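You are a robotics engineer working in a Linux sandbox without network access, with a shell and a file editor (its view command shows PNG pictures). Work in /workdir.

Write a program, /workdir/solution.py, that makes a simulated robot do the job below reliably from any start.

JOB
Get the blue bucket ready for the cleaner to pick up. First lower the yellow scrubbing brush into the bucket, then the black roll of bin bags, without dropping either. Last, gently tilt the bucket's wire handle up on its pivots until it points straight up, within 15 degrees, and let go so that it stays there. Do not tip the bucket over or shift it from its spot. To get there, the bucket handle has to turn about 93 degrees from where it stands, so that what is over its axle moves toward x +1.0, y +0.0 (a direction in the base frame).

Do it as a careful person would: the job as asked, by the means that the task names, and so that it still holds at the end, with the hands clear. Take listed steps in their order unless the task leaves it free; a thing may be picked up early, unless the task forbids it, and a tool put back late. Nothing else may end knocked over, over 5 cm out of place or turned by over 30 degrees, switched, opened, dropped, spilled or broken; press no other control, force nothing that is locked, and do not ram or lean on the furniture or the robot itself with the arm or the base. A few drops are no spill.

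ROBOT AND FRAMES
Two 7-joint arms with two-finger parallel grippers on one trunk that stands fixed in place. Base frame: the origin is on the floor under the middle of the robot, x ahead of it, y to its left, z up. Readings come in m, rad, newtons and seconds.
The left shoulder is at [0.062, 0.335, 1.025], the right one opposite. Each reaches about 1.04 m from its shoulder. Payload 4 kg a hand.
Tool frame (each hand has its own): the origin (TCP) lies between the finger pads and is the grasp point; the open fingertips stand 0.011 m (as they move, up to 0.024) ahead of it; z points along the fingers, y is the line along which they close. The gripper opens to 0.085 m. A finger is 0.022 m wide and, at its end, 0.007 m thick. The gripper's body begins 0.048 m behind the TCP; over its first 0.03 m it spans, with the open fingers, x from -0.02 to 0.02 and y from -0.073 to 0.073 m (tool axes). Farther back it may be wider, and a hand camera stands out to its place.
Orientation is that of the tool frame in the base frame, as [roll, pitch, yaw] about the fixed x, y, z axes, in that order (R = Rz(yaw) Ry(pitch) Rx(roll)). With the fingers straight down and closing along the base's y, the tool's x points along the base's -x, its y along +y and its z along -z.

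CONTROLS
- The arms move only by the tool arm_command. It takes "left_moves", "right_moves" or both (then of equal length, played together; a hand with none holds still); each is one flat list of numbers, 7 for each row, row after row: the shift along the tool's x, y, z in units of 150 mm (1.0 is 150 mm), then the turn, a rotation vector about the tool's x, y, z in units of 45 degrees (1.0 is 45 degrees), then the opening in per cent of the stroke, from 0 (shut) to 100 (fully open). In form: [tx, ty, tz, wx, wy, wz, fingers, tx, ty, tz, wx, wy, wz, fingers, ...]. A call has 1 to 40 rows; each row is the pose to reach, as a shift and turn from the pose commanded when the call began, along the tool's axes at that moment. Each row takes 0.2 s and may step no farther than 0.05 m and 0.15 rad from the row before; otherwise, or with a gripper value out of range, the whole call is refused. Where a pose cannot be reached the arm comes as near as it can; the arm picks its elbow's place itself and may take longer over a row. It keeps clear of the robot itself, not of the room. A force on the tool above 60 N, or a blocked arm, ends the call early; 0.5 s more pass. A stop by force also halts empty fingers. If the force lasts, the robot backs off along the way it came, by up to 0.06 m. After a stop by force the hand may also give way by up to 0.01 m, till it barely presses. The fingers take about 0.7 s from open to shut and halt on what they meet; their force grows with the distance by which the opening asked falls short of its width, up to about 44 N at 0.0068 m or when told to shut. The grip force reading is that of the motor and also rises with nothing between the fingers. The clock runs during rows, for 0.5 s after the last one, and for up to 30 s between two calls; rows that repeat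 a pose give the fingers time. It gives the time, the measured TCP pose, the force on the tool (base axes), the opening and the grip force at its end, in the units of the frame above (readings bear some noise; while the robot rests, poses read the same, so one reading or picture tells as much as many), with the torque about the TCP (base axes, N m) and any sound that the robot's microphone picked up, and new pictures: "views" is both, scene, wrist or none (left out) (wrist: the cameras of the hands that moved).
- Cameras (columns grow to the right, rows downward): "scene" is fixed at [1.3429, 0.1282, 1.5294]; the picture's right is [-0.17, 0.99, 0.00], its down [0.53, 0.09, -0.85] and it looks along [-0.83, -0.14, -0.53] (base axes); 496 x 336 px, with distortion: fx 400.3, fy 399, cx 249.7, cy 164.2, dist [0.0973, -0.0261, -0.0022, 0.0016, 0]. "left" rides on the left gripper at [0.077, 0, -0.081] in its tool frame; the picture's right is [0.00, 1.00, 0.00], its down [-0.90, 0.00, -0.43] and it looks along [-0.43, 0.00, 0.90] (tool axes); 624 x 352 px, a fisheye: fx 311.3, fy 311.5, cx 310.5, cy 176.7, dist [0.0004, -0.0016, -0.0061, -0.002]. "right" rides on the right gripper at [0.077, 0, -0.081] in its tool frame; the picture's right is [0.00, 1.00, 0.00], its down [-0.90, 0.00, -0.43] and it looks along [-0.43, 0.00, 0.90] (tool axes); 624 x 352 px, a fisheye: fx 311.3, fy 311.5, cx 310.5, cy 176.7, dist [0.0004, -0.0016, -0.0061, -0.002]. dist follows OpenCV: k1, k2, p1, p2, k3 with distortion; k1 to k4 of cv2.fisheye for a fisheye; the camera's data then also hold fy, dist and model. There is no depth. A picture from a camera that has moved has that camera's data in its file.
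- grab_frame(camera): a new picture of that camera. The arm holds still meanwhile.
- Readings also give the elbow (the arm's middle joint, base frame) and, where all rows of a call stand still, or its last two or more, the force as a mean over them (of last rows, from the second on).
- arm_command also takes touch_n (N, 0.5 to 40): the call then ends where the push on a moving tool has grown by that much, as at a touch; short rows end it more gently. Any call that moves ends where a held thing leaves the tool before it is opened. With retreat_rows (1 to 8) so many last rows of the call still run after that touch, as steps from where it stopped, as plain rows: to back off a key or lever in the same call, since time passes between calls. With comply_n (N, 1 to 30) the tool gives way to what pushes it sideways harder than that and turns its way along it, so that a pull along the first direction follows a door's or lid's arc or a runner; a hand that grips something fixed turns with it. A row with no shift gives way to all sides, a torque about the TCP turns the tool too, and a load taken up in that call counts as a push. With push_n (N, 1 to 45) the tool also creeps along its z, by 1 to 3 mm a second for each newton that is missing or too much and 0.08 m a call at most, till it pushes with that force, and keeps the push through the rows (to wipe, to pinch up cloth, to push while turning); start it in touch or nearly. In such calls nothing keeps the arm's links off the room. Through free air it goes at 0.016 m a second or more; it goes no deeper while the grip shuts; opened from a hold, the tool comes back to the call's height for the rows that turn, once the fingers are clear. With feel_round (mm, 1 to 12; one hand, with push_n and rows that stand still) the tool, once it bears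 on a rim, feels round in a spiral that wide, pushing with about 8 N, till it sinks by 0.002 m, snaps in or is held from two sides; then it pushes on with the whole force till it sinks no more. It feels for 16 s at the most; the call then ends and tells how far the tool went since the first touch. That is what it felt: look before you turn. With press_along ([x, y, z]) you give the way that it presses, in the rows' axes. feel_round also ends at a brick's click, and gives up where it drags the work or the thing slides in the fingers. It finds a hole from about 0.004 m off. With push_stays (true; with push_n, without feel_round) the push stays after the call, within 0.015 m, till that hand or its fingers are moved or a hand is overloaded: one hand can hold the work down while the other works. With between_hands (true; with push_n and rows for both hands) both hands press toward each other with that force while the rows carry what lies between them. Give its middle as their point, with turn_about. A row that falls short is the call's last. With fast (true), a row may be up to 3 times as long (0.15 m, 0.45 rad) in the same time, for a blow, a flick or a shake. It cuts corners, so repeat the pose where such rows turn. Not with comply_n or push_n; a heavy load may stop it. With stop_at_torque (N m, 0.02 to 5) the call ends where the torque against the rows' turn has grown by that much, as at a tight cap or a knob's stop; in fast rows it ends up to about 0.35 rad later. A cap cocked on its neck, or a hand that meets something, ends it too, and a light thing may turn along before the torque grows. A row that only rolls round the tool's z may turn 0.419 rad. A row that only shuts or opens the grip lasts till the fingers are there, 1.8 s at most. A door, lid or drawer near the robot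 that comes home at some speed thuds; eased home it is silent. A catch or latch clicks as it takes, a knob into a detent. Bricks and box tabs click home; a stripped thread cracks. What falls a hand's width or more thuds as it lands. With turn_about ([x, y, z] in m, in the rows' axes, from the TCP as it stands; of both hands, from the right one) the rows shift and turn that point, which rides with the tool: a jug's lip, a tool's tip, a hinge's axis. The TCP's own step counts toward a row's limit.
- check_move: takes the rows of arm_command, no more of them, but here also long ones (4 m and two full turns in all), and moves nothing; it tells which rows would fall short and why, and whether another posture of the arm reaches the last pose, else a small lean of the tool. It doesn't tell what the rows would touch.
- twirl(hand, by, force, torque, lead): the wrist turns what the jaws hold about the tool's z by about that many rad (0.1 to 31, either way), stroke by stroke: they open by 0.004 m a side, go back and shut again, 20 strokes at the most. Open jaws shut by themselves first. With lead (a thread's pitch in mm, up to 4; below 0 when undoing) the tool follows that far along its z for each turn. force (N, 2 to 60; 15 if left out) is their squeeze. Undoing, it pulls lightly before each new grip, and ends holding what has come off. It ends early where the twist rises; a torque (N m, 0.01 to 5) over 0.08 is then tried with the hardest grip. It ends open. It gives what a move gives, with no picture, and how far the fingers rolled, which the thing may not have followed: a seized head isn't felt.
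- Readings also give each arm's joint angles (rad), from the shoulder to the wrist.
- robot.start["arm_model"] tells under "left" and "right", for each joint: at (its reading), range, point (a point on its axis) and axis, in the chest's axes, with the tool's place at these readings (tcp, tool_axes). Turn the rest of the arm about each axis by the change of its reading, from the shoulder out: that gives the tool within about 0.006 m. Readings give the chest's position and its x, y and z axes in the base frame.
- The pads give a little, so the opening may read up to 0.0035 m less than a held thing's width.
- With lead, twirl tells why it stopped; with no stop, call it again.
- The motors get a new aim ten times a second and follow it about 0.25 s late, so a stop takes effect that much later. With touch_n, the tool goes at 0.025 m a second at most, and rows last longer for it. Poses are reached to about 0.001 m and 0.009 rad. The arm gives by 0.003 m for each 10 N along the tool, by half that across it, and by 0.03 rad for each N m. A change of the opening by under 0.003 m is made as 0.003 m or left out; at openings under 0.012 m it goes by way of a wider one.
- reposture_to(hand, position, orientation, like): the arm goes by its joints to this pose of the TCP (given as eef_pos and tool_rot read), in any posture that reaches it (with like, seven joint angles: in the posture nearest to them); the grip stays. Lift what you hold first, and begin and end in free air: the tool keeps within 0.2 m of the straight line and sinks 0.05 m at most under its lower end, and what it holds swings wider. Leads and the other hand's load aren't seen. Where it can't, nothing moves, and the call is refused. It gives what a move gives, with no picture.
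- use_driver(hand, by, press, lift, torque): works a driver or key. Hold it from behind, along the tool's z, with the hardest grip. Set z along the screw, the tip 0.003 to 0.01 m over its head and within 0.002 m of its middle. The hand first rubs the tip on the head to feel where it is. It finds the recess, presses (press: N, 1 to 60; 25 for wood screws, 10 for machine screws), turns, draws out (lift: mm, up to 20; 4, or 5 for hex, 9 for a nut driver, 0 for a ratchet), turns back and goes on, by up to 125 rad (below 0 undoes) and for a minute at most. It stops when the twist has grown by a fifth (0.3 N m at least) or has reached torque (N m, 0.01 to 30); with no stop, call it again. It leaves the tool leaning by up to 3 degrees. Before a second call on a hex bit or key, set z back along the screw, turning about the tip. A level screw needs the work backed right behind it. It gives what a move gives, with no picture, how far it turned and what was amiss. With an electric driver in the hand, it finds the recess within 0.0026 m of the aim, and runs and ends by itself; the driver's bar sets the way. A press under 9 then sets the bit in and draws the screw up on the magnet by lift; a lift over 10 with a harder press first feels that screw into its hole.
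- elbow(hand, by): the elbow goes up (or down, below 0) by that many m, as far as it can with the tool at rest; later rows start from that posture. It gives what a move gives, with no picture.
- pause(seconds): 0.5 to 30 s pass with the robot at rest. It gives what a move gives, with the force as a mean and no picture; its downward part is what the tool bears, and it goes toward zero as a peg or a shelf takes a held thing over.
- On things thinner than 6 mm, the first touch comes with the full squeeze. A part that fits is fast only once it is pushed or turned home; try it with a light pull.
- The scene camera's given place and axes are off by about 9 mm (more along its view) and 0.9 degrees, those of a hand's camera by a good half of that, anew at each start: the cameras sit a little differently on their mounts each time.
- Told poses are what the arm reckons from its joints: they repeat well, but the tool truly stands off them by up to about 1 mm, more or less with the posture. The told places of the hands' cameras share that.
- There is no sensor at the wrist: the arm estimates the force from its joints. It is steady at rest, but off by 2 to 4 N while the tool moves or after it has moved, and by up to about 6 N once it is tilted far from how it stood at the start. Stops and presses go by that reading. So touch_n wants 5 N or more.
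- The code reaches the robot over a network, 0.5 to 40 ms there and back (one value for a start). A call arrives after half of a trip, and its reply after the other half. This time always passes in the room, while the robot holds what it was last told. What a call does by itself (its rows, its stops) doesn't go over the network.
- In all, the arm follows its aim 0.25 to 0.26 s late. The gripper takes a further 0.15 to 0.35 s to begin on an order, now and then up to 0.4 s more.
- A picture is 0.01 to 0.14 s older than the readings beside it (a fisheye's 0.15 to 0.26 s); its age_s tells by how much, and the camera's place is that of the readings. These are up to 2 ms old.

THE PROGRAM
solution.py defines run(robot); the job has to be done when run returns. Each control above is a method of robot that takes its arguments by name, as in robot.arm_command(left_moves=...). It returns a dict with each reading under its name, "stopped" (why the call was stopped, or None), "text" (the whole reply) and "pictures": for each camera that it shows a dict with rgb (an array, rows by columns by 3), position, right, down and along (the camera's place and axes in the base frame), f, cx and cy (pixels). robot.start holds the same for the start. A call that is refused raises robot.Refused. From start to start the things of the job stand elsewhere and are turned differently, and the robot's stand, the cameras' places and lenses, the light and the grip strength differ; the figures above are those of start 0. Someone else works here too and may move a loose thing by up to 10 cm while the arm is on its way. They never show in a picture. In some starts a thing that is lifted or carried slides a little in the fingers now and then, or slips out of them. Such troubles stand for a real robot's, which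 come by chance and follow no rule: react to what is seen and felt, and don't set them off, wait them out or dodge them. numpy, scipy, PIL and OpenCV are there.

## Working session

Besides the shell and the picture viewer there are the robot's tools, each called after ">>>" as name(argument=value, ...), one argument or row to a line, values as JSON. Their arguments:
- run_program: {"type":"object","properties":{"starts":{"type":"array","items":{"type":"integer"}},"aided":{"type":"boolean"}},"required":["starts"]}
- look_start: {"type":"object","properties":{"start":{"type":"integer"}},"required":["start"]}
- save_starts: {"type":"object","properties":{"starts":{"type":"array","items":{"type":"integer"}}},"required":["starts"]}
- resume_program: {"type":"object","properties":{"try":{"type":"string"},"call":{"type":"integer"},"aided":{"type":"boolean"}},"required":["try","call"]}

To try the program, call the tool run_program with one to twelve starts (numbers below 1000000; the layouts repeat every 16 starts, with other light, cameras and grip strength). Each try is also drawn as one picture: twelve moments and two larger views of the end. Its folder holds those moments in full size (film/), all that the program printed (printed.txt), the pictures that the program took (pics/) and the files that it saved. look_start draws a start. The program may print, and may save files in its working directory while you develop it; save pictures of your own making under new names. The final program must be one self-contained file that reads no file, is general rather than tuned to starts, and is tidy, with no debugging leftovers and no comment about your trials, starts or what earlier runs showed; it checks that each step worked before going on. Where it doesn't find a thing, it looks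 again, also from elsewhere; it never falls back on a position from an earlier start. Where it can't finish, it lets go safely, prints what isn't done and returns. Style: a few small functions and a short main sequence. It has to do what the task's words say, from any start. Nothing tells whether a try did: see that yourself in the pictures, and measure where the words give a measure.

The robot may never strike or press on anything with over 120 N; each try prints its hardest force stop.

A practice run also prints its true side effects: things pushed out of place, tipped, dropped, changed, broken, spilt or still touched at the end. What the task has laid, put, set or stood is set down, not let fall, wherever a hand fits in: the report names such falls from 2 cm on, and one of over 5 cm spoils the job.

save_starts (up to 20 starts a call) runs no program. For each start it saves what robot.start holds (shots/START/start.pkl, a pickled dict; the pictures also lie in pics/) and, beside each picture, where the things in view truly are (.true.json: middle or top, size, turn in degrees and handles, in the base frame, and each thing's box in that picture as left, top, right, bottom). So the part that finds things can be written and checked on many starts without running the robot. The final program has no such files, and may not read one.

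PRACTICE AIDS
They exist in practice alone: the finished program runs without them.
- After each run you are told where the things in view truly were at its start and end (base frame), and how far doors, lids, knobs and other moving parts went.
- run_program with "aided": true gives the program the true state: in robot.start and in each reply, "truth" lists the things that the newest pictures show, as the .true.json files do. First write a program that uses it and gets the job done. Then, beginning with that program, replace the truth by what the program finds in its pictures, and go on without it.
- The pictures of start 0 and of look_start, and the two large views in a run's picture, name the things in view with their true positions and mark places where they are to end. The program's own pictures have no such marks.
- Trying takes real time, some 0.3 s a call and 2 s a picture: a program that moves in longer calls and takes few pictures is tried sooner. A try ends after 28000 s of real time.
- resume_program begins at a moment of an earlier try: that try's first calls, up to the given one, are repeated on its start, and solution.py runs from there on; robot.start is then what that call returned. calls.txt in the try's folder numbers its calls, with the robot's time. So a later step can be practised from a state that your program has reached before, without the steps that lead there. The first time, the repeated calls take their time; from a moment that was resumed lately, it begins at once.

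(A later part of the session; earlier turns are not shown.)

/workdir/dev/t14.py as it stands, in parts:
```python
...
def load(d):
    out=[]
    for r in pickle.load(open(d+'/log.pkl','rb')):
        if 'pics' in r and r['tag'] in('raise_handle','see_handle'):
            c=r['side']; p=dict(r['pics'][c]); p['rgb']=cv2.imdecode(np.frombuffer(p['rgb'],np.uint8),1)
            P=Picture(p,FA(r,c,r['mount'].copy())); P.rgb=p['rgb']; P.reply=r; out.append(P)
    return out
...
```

>>> run_program(
  starts=[123,124,126,127,1000,2345,31338,40404,500005,65542,777777,89091],
)

```text
start 123: the program ran to its end; ended at 229 s after 107 calls; force stops 0; side effects: none; picture: runs/018_start123/film.png
truly, at the start (base frame, m): scrubbing brush middle [0.737, 0.45, 0.762], turned 51.0 degrees; bucket middle [0.7, 0.03, 0.852], turned 174.0 degrees; banded roll of bin bags middle [0.767, -0.335, 0.815], turned -107.0 degrees; bucket handle middle [0.713, 0.162, 0.958], turned to 93.0 degrees (shut 93.0, open -93.0)
truly, at the end (base frame, m): scrubbing brush middle [0.685, 0.017, 0.766], turned -44.0 degrees; bucket middle [0.7, 0.03, 0.852], turned 174.0 degrees; banded roll of bin bags middle [0.738, 0.071, 0.819], turned -75.0 degrees; bucket handle middle [0.7, 0.028, 1.098], turned to -0.6 degrees (shut 93.0, open -93.0)
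truly, parts that move: bucket handle turns from 93 (shut) to -93 (open) degrees: 93 at the start, -0.6 to 93 on the way, -0.6 at the end; print button slides from 0 (shut) to 3 (open) mm: -0 at the start, -0 to -0 on the way, -0 at the end; stamp drawer slides from 0 (shut) to 380 (open) mm: 0 at the start, 0 to 0 on the way, 0 at the end; label drawer slides from 0 (shut) to 380 (open) mm: 0 at the start, 0 to 0 on the way, 0 at the end; start button slides from 0 (shut) to 3 (open) mm: -0 at the start, -0 to -0 on the way, -0 at the end; stop button slides from 0 (shut) to 3 (open) mm: -0 at the start, -0 to -0 on the way, -0 at the end; punnet drawer slides from 0 (shut) to 380 (open) mm: 0 at the start, 0 to 0 on the way, 0 at the end; tare key slides from 0 (shut) to 2 (open) mm: -0 at the start, -0 to -0 on the way, -0 at the end
Done: brush and roll are in the bucket, and its handle stands upright.

start 124: the program ran to its end; ended at 268 s after 135 calls; force stops 0; side effects: none; picture: runs/018_start124/film.png
truly, at the start (base frame, m): scrubbing brush middle [0.617, 0.28, 0.762], turned -27.0 degrees; bucket middle [0.627, -0.149, 0.852], turned 0.0 degrees; banded roll of bin bags middle [0.692, -0.381, 0.815], turned -178.0 degrees; bucket handle middle [0.626, -0.282, 0.958], turned to 93.0 degrees (shut 93.0, open -93.0)
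truly, at the end (base frame, m): scrubbing brush middle [0.611, -0.159, 0.766], turned -57.0 degrees; bucket middle [0.627, -0.149, 0.852], turned 0.0 degrees; banded roll of bin bags middle [0.672, -0.119, 0.819], turned 176.0 degrees; bucket handle middle [0.627, -0.149, 1.098], turned to -0.0 degrees (shut 93.0, open -93.0)
truly, parts that move: bucket handle turns from 93 (shut) to -93 (open) degrees: 93 at the start, -0 to 93 on the way, -0 at the end; stamp drawer slides from 0 (shut) to 380 (open) mm: 0 at the start, 0 to 0 on the way, 0 at the end; label drawer slides from 0 (shut) to 380 (open) mm: 0 at the start, 0 to 0 on the way, 0 at the end; punnet drawer slides from 0 (shut) to 380 (open) mm: 0 at the start, 0 to 0 on the way, 0 at the end; tare key slides from 0 (shut) to 2 (open) mm: -0 at the start, -0 to -0 on the way, -0 at the end; scale power key slides from 0 (shut) to 2 (open) mm: -0 at the start, -0 to -0 on the way, -0 at the end; spray bottle trigger turns from 0 (shut) to 20 (open) degrees: -0 at the start, -0 to -0 on the way, -0 at the end; emergency stop slides from 0 (shut) to 7 (open) mm: 0 at the start, 0 to 0 on the way, 0 at the end
Done: brush and roll are in the bucket, and its handle stands upright.

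start 126: the program ran to its end; ended at 228 s after 107 calls; force stops 0; side effects: none; picture: runs/018_start126/film.png
truly, at the start (base frame, m): scrubbing brush middle [0.625, 0.355, 0.762], turned 147.0 degrees; bucket middle [0.695, 0.081, 0.852], turned -85.0 degrees; banded roll of bin bags middle [0.746, -0.305, 0.815], turned 131.0 degrees; bucket handle middle [0.563, 0.068, 0.958], turned to 93.0 degrees (shut 93.0, open -93.0)
truly, at the end (base frame, m): scrubbing brush middle [0.687, 0.064, 0.766], turned 141.0 degrees; bucket middle [0.695, 0.081, 0.852], turned -84.0 degrees; banded roll of bin bags middle [0.728, 0.128, 0.819], turned 166.0 degrees; bucket handle middle [0.696, 0.081, 1.098], turned to -0.3 degrees (shut 93.0, open -93.0)
truly, parts that move: bucket handle turns from 93 (shut) to -93 (open) degrees: 93 at the start, -0.3 to 93 on the way, -0.3 at the end; stamp drawer slides from 0 (shut) to 380 (open) mm: 0 at the start, 0 to 0 on the way, 0 at the end; punnet drawer slides from 0 (shut) to 380 (open) mm: 0 at the start, 0 to 0 on the way, 0 at the end; tare key slides from 0 (shut) to 2 (open) mm: -0 at the start, -0 to -0 on the way, -0 at the end; scale power key slides from 0 (shut) to 2 (open) mm: -0 at the start, -0 to -0 on the way, -0 at the end; inspection light switch turns from 0 (shut) to 90 (open) degrees: 0 at the start, 0 to 0 on the way, 0 at the end; emergency stop slides from 0 (shut) to 7 (open) mm: 0 at the start, 0 to 0 on the way, 0 at the end; count reset button slides from 0 (shut) to 3 (open) mm: -0 at the start, -0 to -0 on the way, -0 at the end
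Done: brush and roll are in the bucket, and its handle stands upright.

start 127: the program ran to its end; ended at 257 s after 118 calls; force stops 0; side effects: none; picture: runs/018_start127/film.png
truly, at the start (base frame, m): scrubbing brush middle [0.741, 0.452, 0.762], turned -28.0 degrees; bucket middle [0.77, 0.0, 0.852], turned -90.0 degrees; banded roll of bin bags middle [0.643, -0.427, 0.815], turned 158.0 degrees; bucket handle middle [0.637, 0.0, 0.958], turned to 93.0 degrees (shut 93.0, open -93.0)
truly, at the end (base frame, m): scrubbing brush middle [0.755, -0.013, 0.766], turned -45.0 degrees; bucket middle [0.77, 0.0, 0.852], turned -90.0 degrees; banded roll of bin bags middle [0.812, 0.04, 0.819], turned -162.0 degrees; bucket handle middle [0.773, 0.0, 1.098], turned to -1.2 degrees (shut 93.0, open -93.0)
truly, parts that move: bucket handle turns from 93 (shut) to -93 (open) degrees: 93 at the start, -1.2 to 93 on the way, -1.2 at the end; print button slides from 0 (shut) to 3 (open) mm: -0 at the start, -0 to -0 on the way, -0 at the end; stamp drawer slides from 0 (shut) to 380 (open) mm: 0 at the start, 0 to 0 on the way, 0 at the end; label drawer slides from 0 (shut) to 380 (open) mm: 0 at the start, 0 to 0 on the way, 0 at the end; printer lid turns from 0 (shut) to 100 (open) degrees: -0 at the start, -0 to -0 on the way, -0 at the end; start button slides from 0 (shut) to 3 (open) mm: -0 at the start, -0 to -0 on the way, -0 at the end; emergency stop slides from 0 (shut) to 7 (open) mm: 0 at the start, 0 to 0 on the way, 0 at the end; punnet drawer slides from 0 (shut) to 380 (open) mm: 0 at the start, 0 to 0 on the way, 0 at the end
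Done: brush and roll are in the bucket, and its handle stands upright.

start 1000: the program ran to its end; ended at 234 s after 107 calls; force stops 0; side effects: none; picture: runs/018_start1000/film.png
truly, at the start (base frame, m): scrubbing brush middle [0.623, 0.442, 0.762], turned 69.0 degrees; bucket middle [0.67, 0.0, 0.852], turned -90.0 degrees; banded roll of bin bags middle [0.559, -0.435, 0.815], turned -150.0 degrees; bucket handle middle [0.537, 0.0, 0.958], turned to 93.0 degrees (shut 93.0, open -93.0)
truly, at the end (base frame, m): scrubbing brush middle [0.654, -0.014, 0.766], turned -49.0 degrees; bucket middle [0.67, 0.0, 0.852], turned -90.0 degrees; banded roll of bin bags middle [0.712, 0.041, 0.819], turned -107.0 degrees; bucket handle middle [0.671, 0.0, 1.098], turned to -0.6 degrees (shut 93.0, open -93.0)
truly, parts that move: bucket handle turns from 93 (shut) to -93 (open) degrees: 93 at the start, -0.6 to 93 on the way, -0.6 at the end; stamp drawer slides from 0 (shut) to 380 (open) mm: 0 at the start, 0 to 0 on the way, 0 at the end; label drawer slides from 0 (shut) to 380 (open) mm: 0 at the start, 0 to 0 on the way, 0 at the end; print button slides from 0 (shut) to 3 (open) mm: -0 at the start, -0 to -0 on the way, -0 at the end; emergency stop slides from 0 (shut) to 7 (open) mm: 0 at the start, 0 to 0 on the way, 0 at the end; punnet drawer slides from 0 (shut) to 380 (open) mm: 0 at the start, 0 to 0 on the way, 0 at the end; tare key slides from 0 (shut) to 2 (open) mm: -0 at the start, -0 to -0 on the way, -0 at the end; scale power key slides from 0 (shut) to 2 (open) mm: -0 at the start, -0 to -0 on the way, -0 at the end
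Done: brush and roll are in the bucket, and its handle stands upright.

start 2345: the program ran to its end; ended at 245 s after 109 calls; force stops 0; side effects: none; picture: runs/018_start2345/film.png
truly, at the start (base frame, m): scrubbing brush middle [0.751, 0.401, 0.762], turned 52.0 degrees; bucket middle [0.759, -0.037, 0.852], turned 179.0 degrees; banded roll of bin bags middle [0.802, -0.504, 0.815], turned -81.0 degrees; bucket handle middle [0.762, 0.096, 0.958], turned to 93.0 degrees (shut 93.0, open -93.0)
truly, at the end (base frame, m): scrubbing brush middle [0.743, -0.053, 0.766], turned -49.0 degrees; bucket middle [0.759, -0.037, 0.852], turned 179.0 degrees; banded roll of bin bags middle [0.8, 0.0, 0.819], turned -40.0 degrees; bucket handle middle [0.759, -0.04, 1.098], turned to -1.3 degrees (shut 93.0, open -93.0)
truly, parts that move: bucket handle turns from 93 (shut) to -93 (open) degrees: 93 at the start, -1.3 to 93 on the way, -1.3 at the end; print button slides from 0 (shut) to 3 (open) mm: -0 at the start, -0 to -0 on the way, -0 at the end; stamp drawer slides from 0 (shut) to 380 (open) mm: 0 at the start, 0 to 0 on the way, 0 at the end; label drawer slides from 0 (shut) to 380 (open) mm: 0 at the start, 0 to 0 on the way, 0 at the end; start button slides from 0 (shut) to 3 (open) mm: -0 at the start, -0 to -0 on the way, -0 at the end; punnet drawer slides from 0 (shut) to 380 (open) mm: 0 at the start, 0 to 0 on the way, 0 at the end; emergency stop slides from 0 (shut) to 7 (open) mm: 0 at the start, 0 to 0 on the way, 0 at the end; scale power key slides from 0 (shut) to 2 (open) mm: -0 at the start, -0 to -0 on the way, -0 at the end
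Done: brush and roll are in the bucket, and its handle stands upright.

start 31338: the program ran to its end; ended at 231 s after 107 calls; force stops 0; side effects: none; picture: runs/018_start31338/film.png
truly, at the start (base frame, m): scrubbing brush middle [0.759, 0.483, 0.762], turned 73.0 degrees; bucket middle [0.72, 0.0, 0.852], turned -90.0 degrees; banded roll of bin bags middle [0.724, -0.404, 0.815], turned 5.0 degrees; bucket handle middle [0.587, 0.0, 0.958], turned to 93.0 degrees (shut 93.0, open -93.0)
truly, at the end (base frame, m): scrubbing brush middle [0.705, -0.014, 0.766], turned -48.0 degrees; bucket middle [0.72, 0.0, 0.852], turned -90.0 degrees; banded roll of bin bags middle [0.762, 0.043, 0.819], turned 42.0 degrees; bucket handle middle [0.721, 0.0, 1.098], turned to -0.4 degrees (shut 93.0, open -93.0)
truly, parts that move: bucket handle turns from 93 (shut) to -93 (open) degrees: 93 at the start, -0.4 to 93 on the way, -0.4 at the end; print button slides from 0 (shut) to 3 (open) mm: -0 at the start, -0 to -0 on the way, -0 at the end; label drawer slides from 0 (shut) to 380 (open) mm: 0 at the start, 0 to 0 on the way, 0 at the end; start button slides from 0 (shut) to 3 (open) mm: -0 at the start, -0 to -0 on the way, -0 at the end; stop button slides from 0 (shut) to 3 (open) mm: -0 at the start, -0 to -0 on the way, -0 at the end; printer lid turns from 0 (shut) to 100 (open) degrees: -0 at the start, -0 to -0 on the way, -0 at the end; emergency stop slides from 0 (shut) to 7 (open) mm: 0 at the start, 0 to 0 on the way, 0 at the end; punnet drawer slides from 0 (shut) to 380 (open) mm: 0 at the start, 0 to 0 on the way, 0 at the end
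Done: brush and roll are in the bucket, and its handle stands upright.

start 40404: the program ran to its end; ended at 225 s after 110 calls; force stops 0; side effects: none; picture: runs/018_start40404/film.png
truly, at the start (base frame, m): scrubbing brush middle [0.786, 0.458, 0.762], turned -90.0 degrees; bucket middle [0.672, 0.026, 0.852], turned 8.0 degrees; banded roll of bin bags middle [0.638, -0.346, 0.815], turned -110.0 degrees; bucket handle middle [0.691, -0.106, 0.958], turned to 93.0 degrees (shut 93.0, open -93.0)
truly, at the end (base frame, m): scrubbing brush middle [0.658, 0.006, 0.766], turned 130.0 degrees; bucket middle [0.672, 0.026, 0.852], turned 8.0 degrees; banded roll of bin bags middle [0.706, 0.068, 0.819], turned -76.0 degrees; bucket handle middle [0.672, 0.028, 1.098], turned to -0.8 degrees (shut 93.0, open -93.0)
truly, parts that move: bucket handle turns from 93 (shut) to -93 (open) degrees: 93 at the start, -0.8 to 93 on the way, -0.8 at the end; print button slides from 0 (shut) to 3 (open) mm: -0 at the start, -0 to -0 on the way, -0 at the end; start button slides from 0 (shut) to 3 (open) mm: -0 at the start, -0 to -0 on the way, -0 at the end; label drawer slides from 0 (shut) to 380 (open) mm: 0 at the start, 0 to 0 on the way, 0 at the end; stop button slides from 0 (shut) to 3 (open) mm: -0 at the start, -0 to -0 on the way, -0 at the end; printer lid turns from 0 (shut) to 100 (open) degrees: -0 at the start, -0 to -0 on the way, -0 at the end; jog button slides from 0 (shut) to 3 (open) mm: -0 at the start, -0 to -0 on the way, -0 at the end; punnet drawer slides from 0 (shut) to 380 (open) mm: 0 at the start, 0 to 0 on the way, 0 at the end
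Done: brush and roll are in the bucket, and its handle stands upright.

start 500005: the program ran to its end; ended at 232 s after 112 calls; force stops 0; side effects: none; picture: runs/018_start500005/film.png
truly, at the start (base frame, m): scrubbing brush middle [0.627, 0.343, 0.762], turned 12.0 degrees; bucket middle [0.681, 0.035, 0.852], turned -172.0 degrees; banded roll of bin bags middle [0.783, -0.242, 0.815], turned 149.0 degrees; bucket handle middle [0.663, 0.166, 0.958], turned to 93.0 degrees (shut 93.0, open -93.0)
truly, at the end (base frame, m): scrubbing brush middle [0.666, 0.021, 0.766], turned -42.0 degrees; bucket middle [0.681, 0.035, 0.852], turned -172.0 degrees; banded roll of bin bags middle [0.717, 0.076, 0.819], turned 174.0 degrees; bucket handle middle [0.681, 0.033, 1.098], turned to -0.8 degrees (shut 93.0, open -93.0)
truly, parts that move: bucket handle turns from 93 (shut) to -93 (open) degrees: 93 at the start, -0.8 to 93 on the way, -0.8 at the end; stamp drawer slides from 0 (shut) to 380 (open) mm: 0 at the start, 0 to 0 on the way, 0 at the end; label drawer slides from 0 (shut) to 380 (open) mm: 0 at the start, 0 to 0 on the way, 0 at the end; punnet drawer slides from 0 (shut) to 380 (open) mm: 0 at the start, 0 to 0 on the way, 0 at the end; tare key slides from 0 (shut) to 2 (open) mm: -0 at the start, -0 to -0 on the way, -0 at the end; scale power key slides from 0 (shut) to 2 (open) mm: -0 at the start, -0 to -0 on the way, -0 at the end; emergency stop slides from 0 (shut) to 7 (open) mm: 0 at the start, 0 to 0 on the way, 0 at the end; inspection light switch turns from 0 (shut) to 90 (open) degrees: 0 at the start, 0 to 0 on the way, 0 at the end
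Done: brush and roll are in the bucket, and its handle stands upright.

start 65542: the program ran to its end; ended at 249 s after 121 calls; force stops 0; side effects: none; picture: runs/018_start65542/film.png
truly, at the start (base frame, m): scrubbing brush middle [0.615, 0.291, 0.762], turned -162.0 degrees; bucket middle [0.67, 0.05, 0.852], turned -90.0 degrees; banded roll of bin bags middle [0.709, -0.448, 0.815], turned 176.0 degrees; bucket handle middle [0.537, 0.05, 0.958], turned to 93.0 degrees (shut 93.0, open -93.0)
truly, at the end (base frame, m): scrubbing brush middle [0.66, 0.036, 0.766], turned 139.0 degrees; bucket middle [0.67, 0.05, 0.852], turned -90.0 degrees; banded roll of bin bags middle [0.708, 0.088, 0.819], turned -140.0 degrees; bucket handle middle [0.671, 0.05, 1.098], turned to -0.5 degrees (shut 93.0, open -93.0)
truly, parts that move: bucket handle turns from 93 (shut) to -93 (open) degrees: 93 at the start, -0.5 to 93 on the way, -0.5 at the end; stamp drawer slides from 0 (shut) to 380 (open) mm: 0 at the start, 0 to 0 on the way, 0 at the end; emergency stop slides from 0 (shut) to 7 (open) mm: 0 at the start, 0 to 0 on the way, 0 at the end; punnet drawer slides from 0 (shut) to 380 (open) mm: 0 at the start, 0 to 0 on the way, 0 at the end; inspection light switch turns from 0 (shut) to 90 (open) degrees: 0 at the start, 0 to 0 on the way, 0 at the end; tare key slides from 0 (shut) to 2 (open) mm: -0 at the start, -0 to -0 on the way, -0 at the end; scale power key slides from 0 (shut) to 2 (open) mm: -0 at the start, -0 to -0 on the way, -0 at the end; cloth drawer slides from 0 (shut) to 380 (open) mm: 0 at the start, 0 to 0 on the way, 0 at the end
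Done: brush and roll are in the bucket, and its handle stands upright.

start 777777: the program ran to its end; ended at 227 s after 107 calls; force stops 0; side effects: none; picture: runs/018_start777777/film.png
truly, at the start (base frame, m): scrubbing brush middle [0.603, 0.409, 0.762], turned -3.0 degrees; bucket middle [0.67, -0.05, 0.852], turned -90.0 degrees; banded roll of bin bags middle [0.69, -0.495, 0.815], turned 46.0 degrees; bucket handle middle [0.537, -0.05, 0.958], turned to 93.0 degrees (shut 93.0, open -93.0)
truly, at the end (base frame, m): scrubbing brush middle [0.655, -0.059, 0.766], turned -49.0 degrees; bucket middle [0.67, -0.05, 0.852], turned -90.0 degrees; banded roll of bin bags middle [0.712, -0.013, 0.819], turned 88.0 degrees; bucket handle middle [0.672, -0.05, 1.098], turned to -0.8 degrees (shut 93.0, open -93.0)
truly, parts that move: bucket handle turns from 93 (shut) to -93 (open) degrees: 93 at the start, -0.8 to 93 on the way, -0.8 at the end; stamp drawer slides from 0 (shut) to 380 (open) mm: 0 at the start, 0 to 0 on the way, 0 at the end; label drawer slides from 0 (shut) to 380 (open) mm: 0 at the start, 0 to 0 on the way, 0 at the end; print button slides from 0 (shut) to 3 (open) mm: -0 at the start, -0 to -0 on the way, -0 at the end; emergency stop slides from 0 (shut) to 7 (open) mm: 0 at the start, 0 to 0 on the way, 0 at the end; punnet drawer slides from 0 (shut) to 380 (open) mm: 0 at the start, 0 to 0 on the way, 0 at the end; inspection light switch turns from 0 (shut) to 90 (open) degrees: 0 at the start, 0 to 0 on the way, 0 at the end; tare key slides from 0 (shut) to 2 (open) mm: -0 at the start, -0 to -0 on the way, -0 at the end
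Done: brush and roll are in the bucket, and its handle stands upright.

start 89091: the program ran to its end; ended at 233 s after 107 calls; force stops 0; side effects: none; picture: runs/018_start89091/film.png
truly, at the start (base frame, m): scrubbing brush middle [0.731, 0.413, 0.762], turned -168.0 degrees; bucket middle [0.72, 0.05, 0.852], turned -90.0 degrees; banded roll of bin bags middle [0.689, -0.154, 0.815], turned -3.0 degrees; bucket handle middle [0.587, 0.05, 0.958], turned to 93.0 degrees (shut 93.0, open -93.0)
truly, at the end (base frame, m): scrubbing brush middle [0.711, 0.036, 0.766], turned 138.0 degrees; bucket middle [0.72, 0.05, 0.852], turned -90.0 degrees; banded roll of bin bags middle [0.758, 0.089, 0.819], turned -5.0 degrees; bucket handle middle [0.723, 0.05, 1.098], turned to -1.2 degrees (shut 93.0, open -93.0)
truly, parts that move: bucket handle turns from 93 (shut) to -93 (open) degrees: 93 at the start, -1.2 to 93 on the way, -1.2 at the end; stamp drawer slides from 0 (shut) to 380 (open) mm: 0 at the start, 0 to 0 on the way, 0 at the end; print button slides from 0 (shut) to 3 (open) mm: -0 at the start, -0 to -0 on the way, -0 at the end; stop button slides from 0 (shut) to 3 (open) mm: -0 at the start, -0 to -0 on the way, -0 at the end; start button slides from 0 (shut) to 3 (open) mm: -0 at the start, -0 to -0 on the way, -0 at the end; jog button slides from 0 (shut) to 3 (open) mm: -0 at the start, -0 to -0 on the way, -0 at the end; emergency stop slides from 0 (shut) to 7 (open) mm: 0 at the start, 0 to 0 on the way, 0 at the end; punnet drawer slides from 0 (shut) to 380 (open) mm: 0 at the start, 0 to 0 on the way, 0 at the end
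Done: brush and roll are in the bucket, and its handle stands upright.
```

```bash
cd /workdir; python3 - <<'E'
import json,glob,numpy as np
for f in sorted(glob.glob('shots/14/pics/*.true.json'))[:1]+sorted(glob.glob('shots/14/pics/*scene*.true.json')):
    d=json.load(open(f)); d=d if isinstance(d,list) else d.get('things',d)
    for t in d:
        if t['name']=='bucket handle': print(f,t['axis'],np.degrees(np.arctan2(t['axis'][1],t['axis'][0])))
E
cmp solution.py runs/018_start126/solution.py && echo same; cat runs/01[78]_*/printed.txt | sort | uniq -c; ls /workdir
```

```text
shots/14/pics/000_left.true.json [0.1, -1.0, 0.0] -84.28940686250037
shots/14/pics/000_scene.true.json [0.1, -1.0, 0.0] -84.28940686250037
same
     24 Done: brush and roll are in the bucket, and its handle stands upright.
dev
pics
runs
shots
solution.py
start0
summ.py
```

View /workdir/runs/018_start40404/film.png

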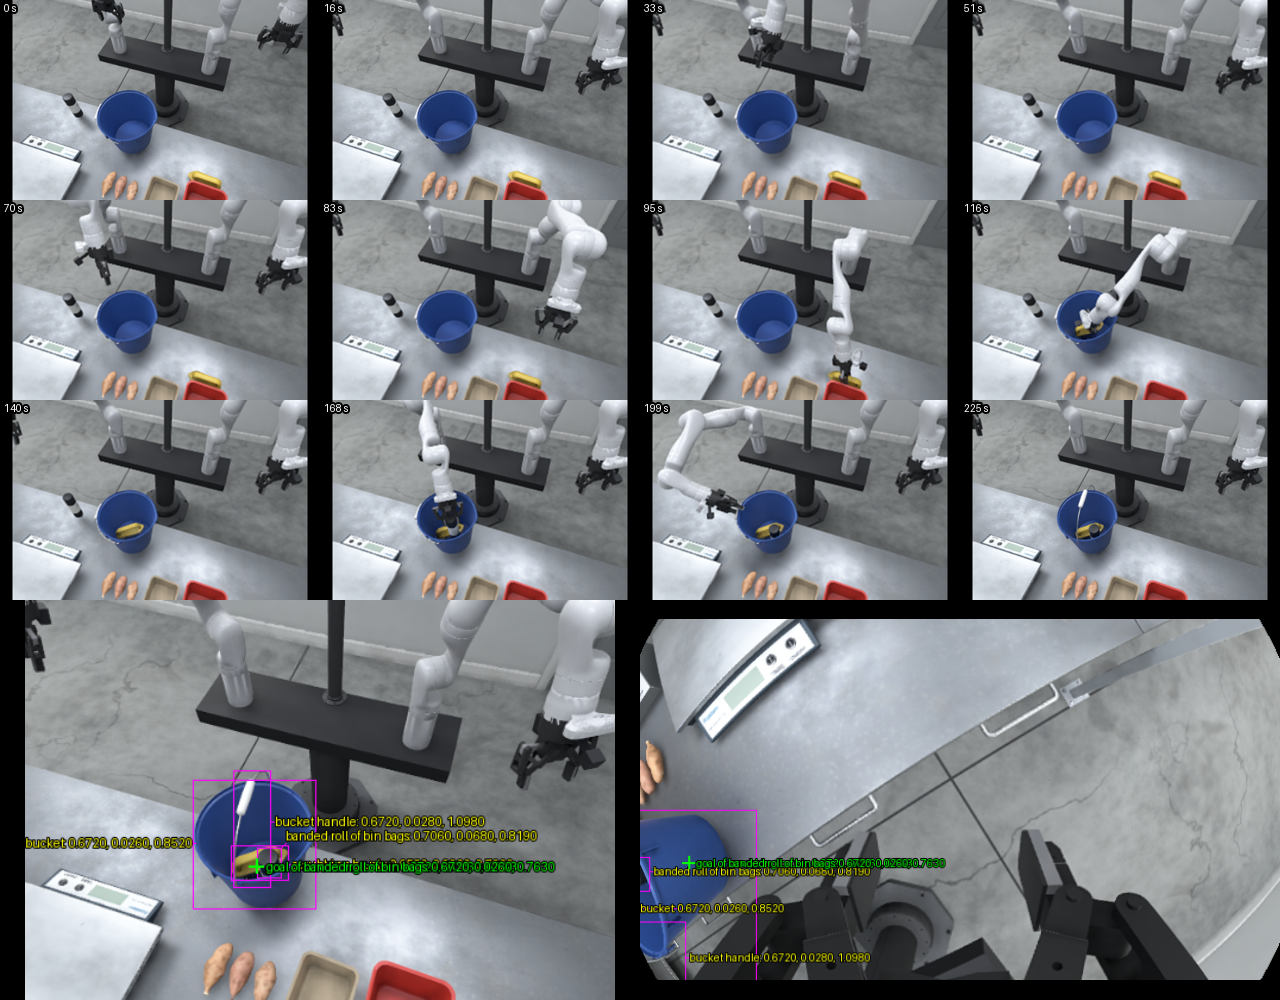

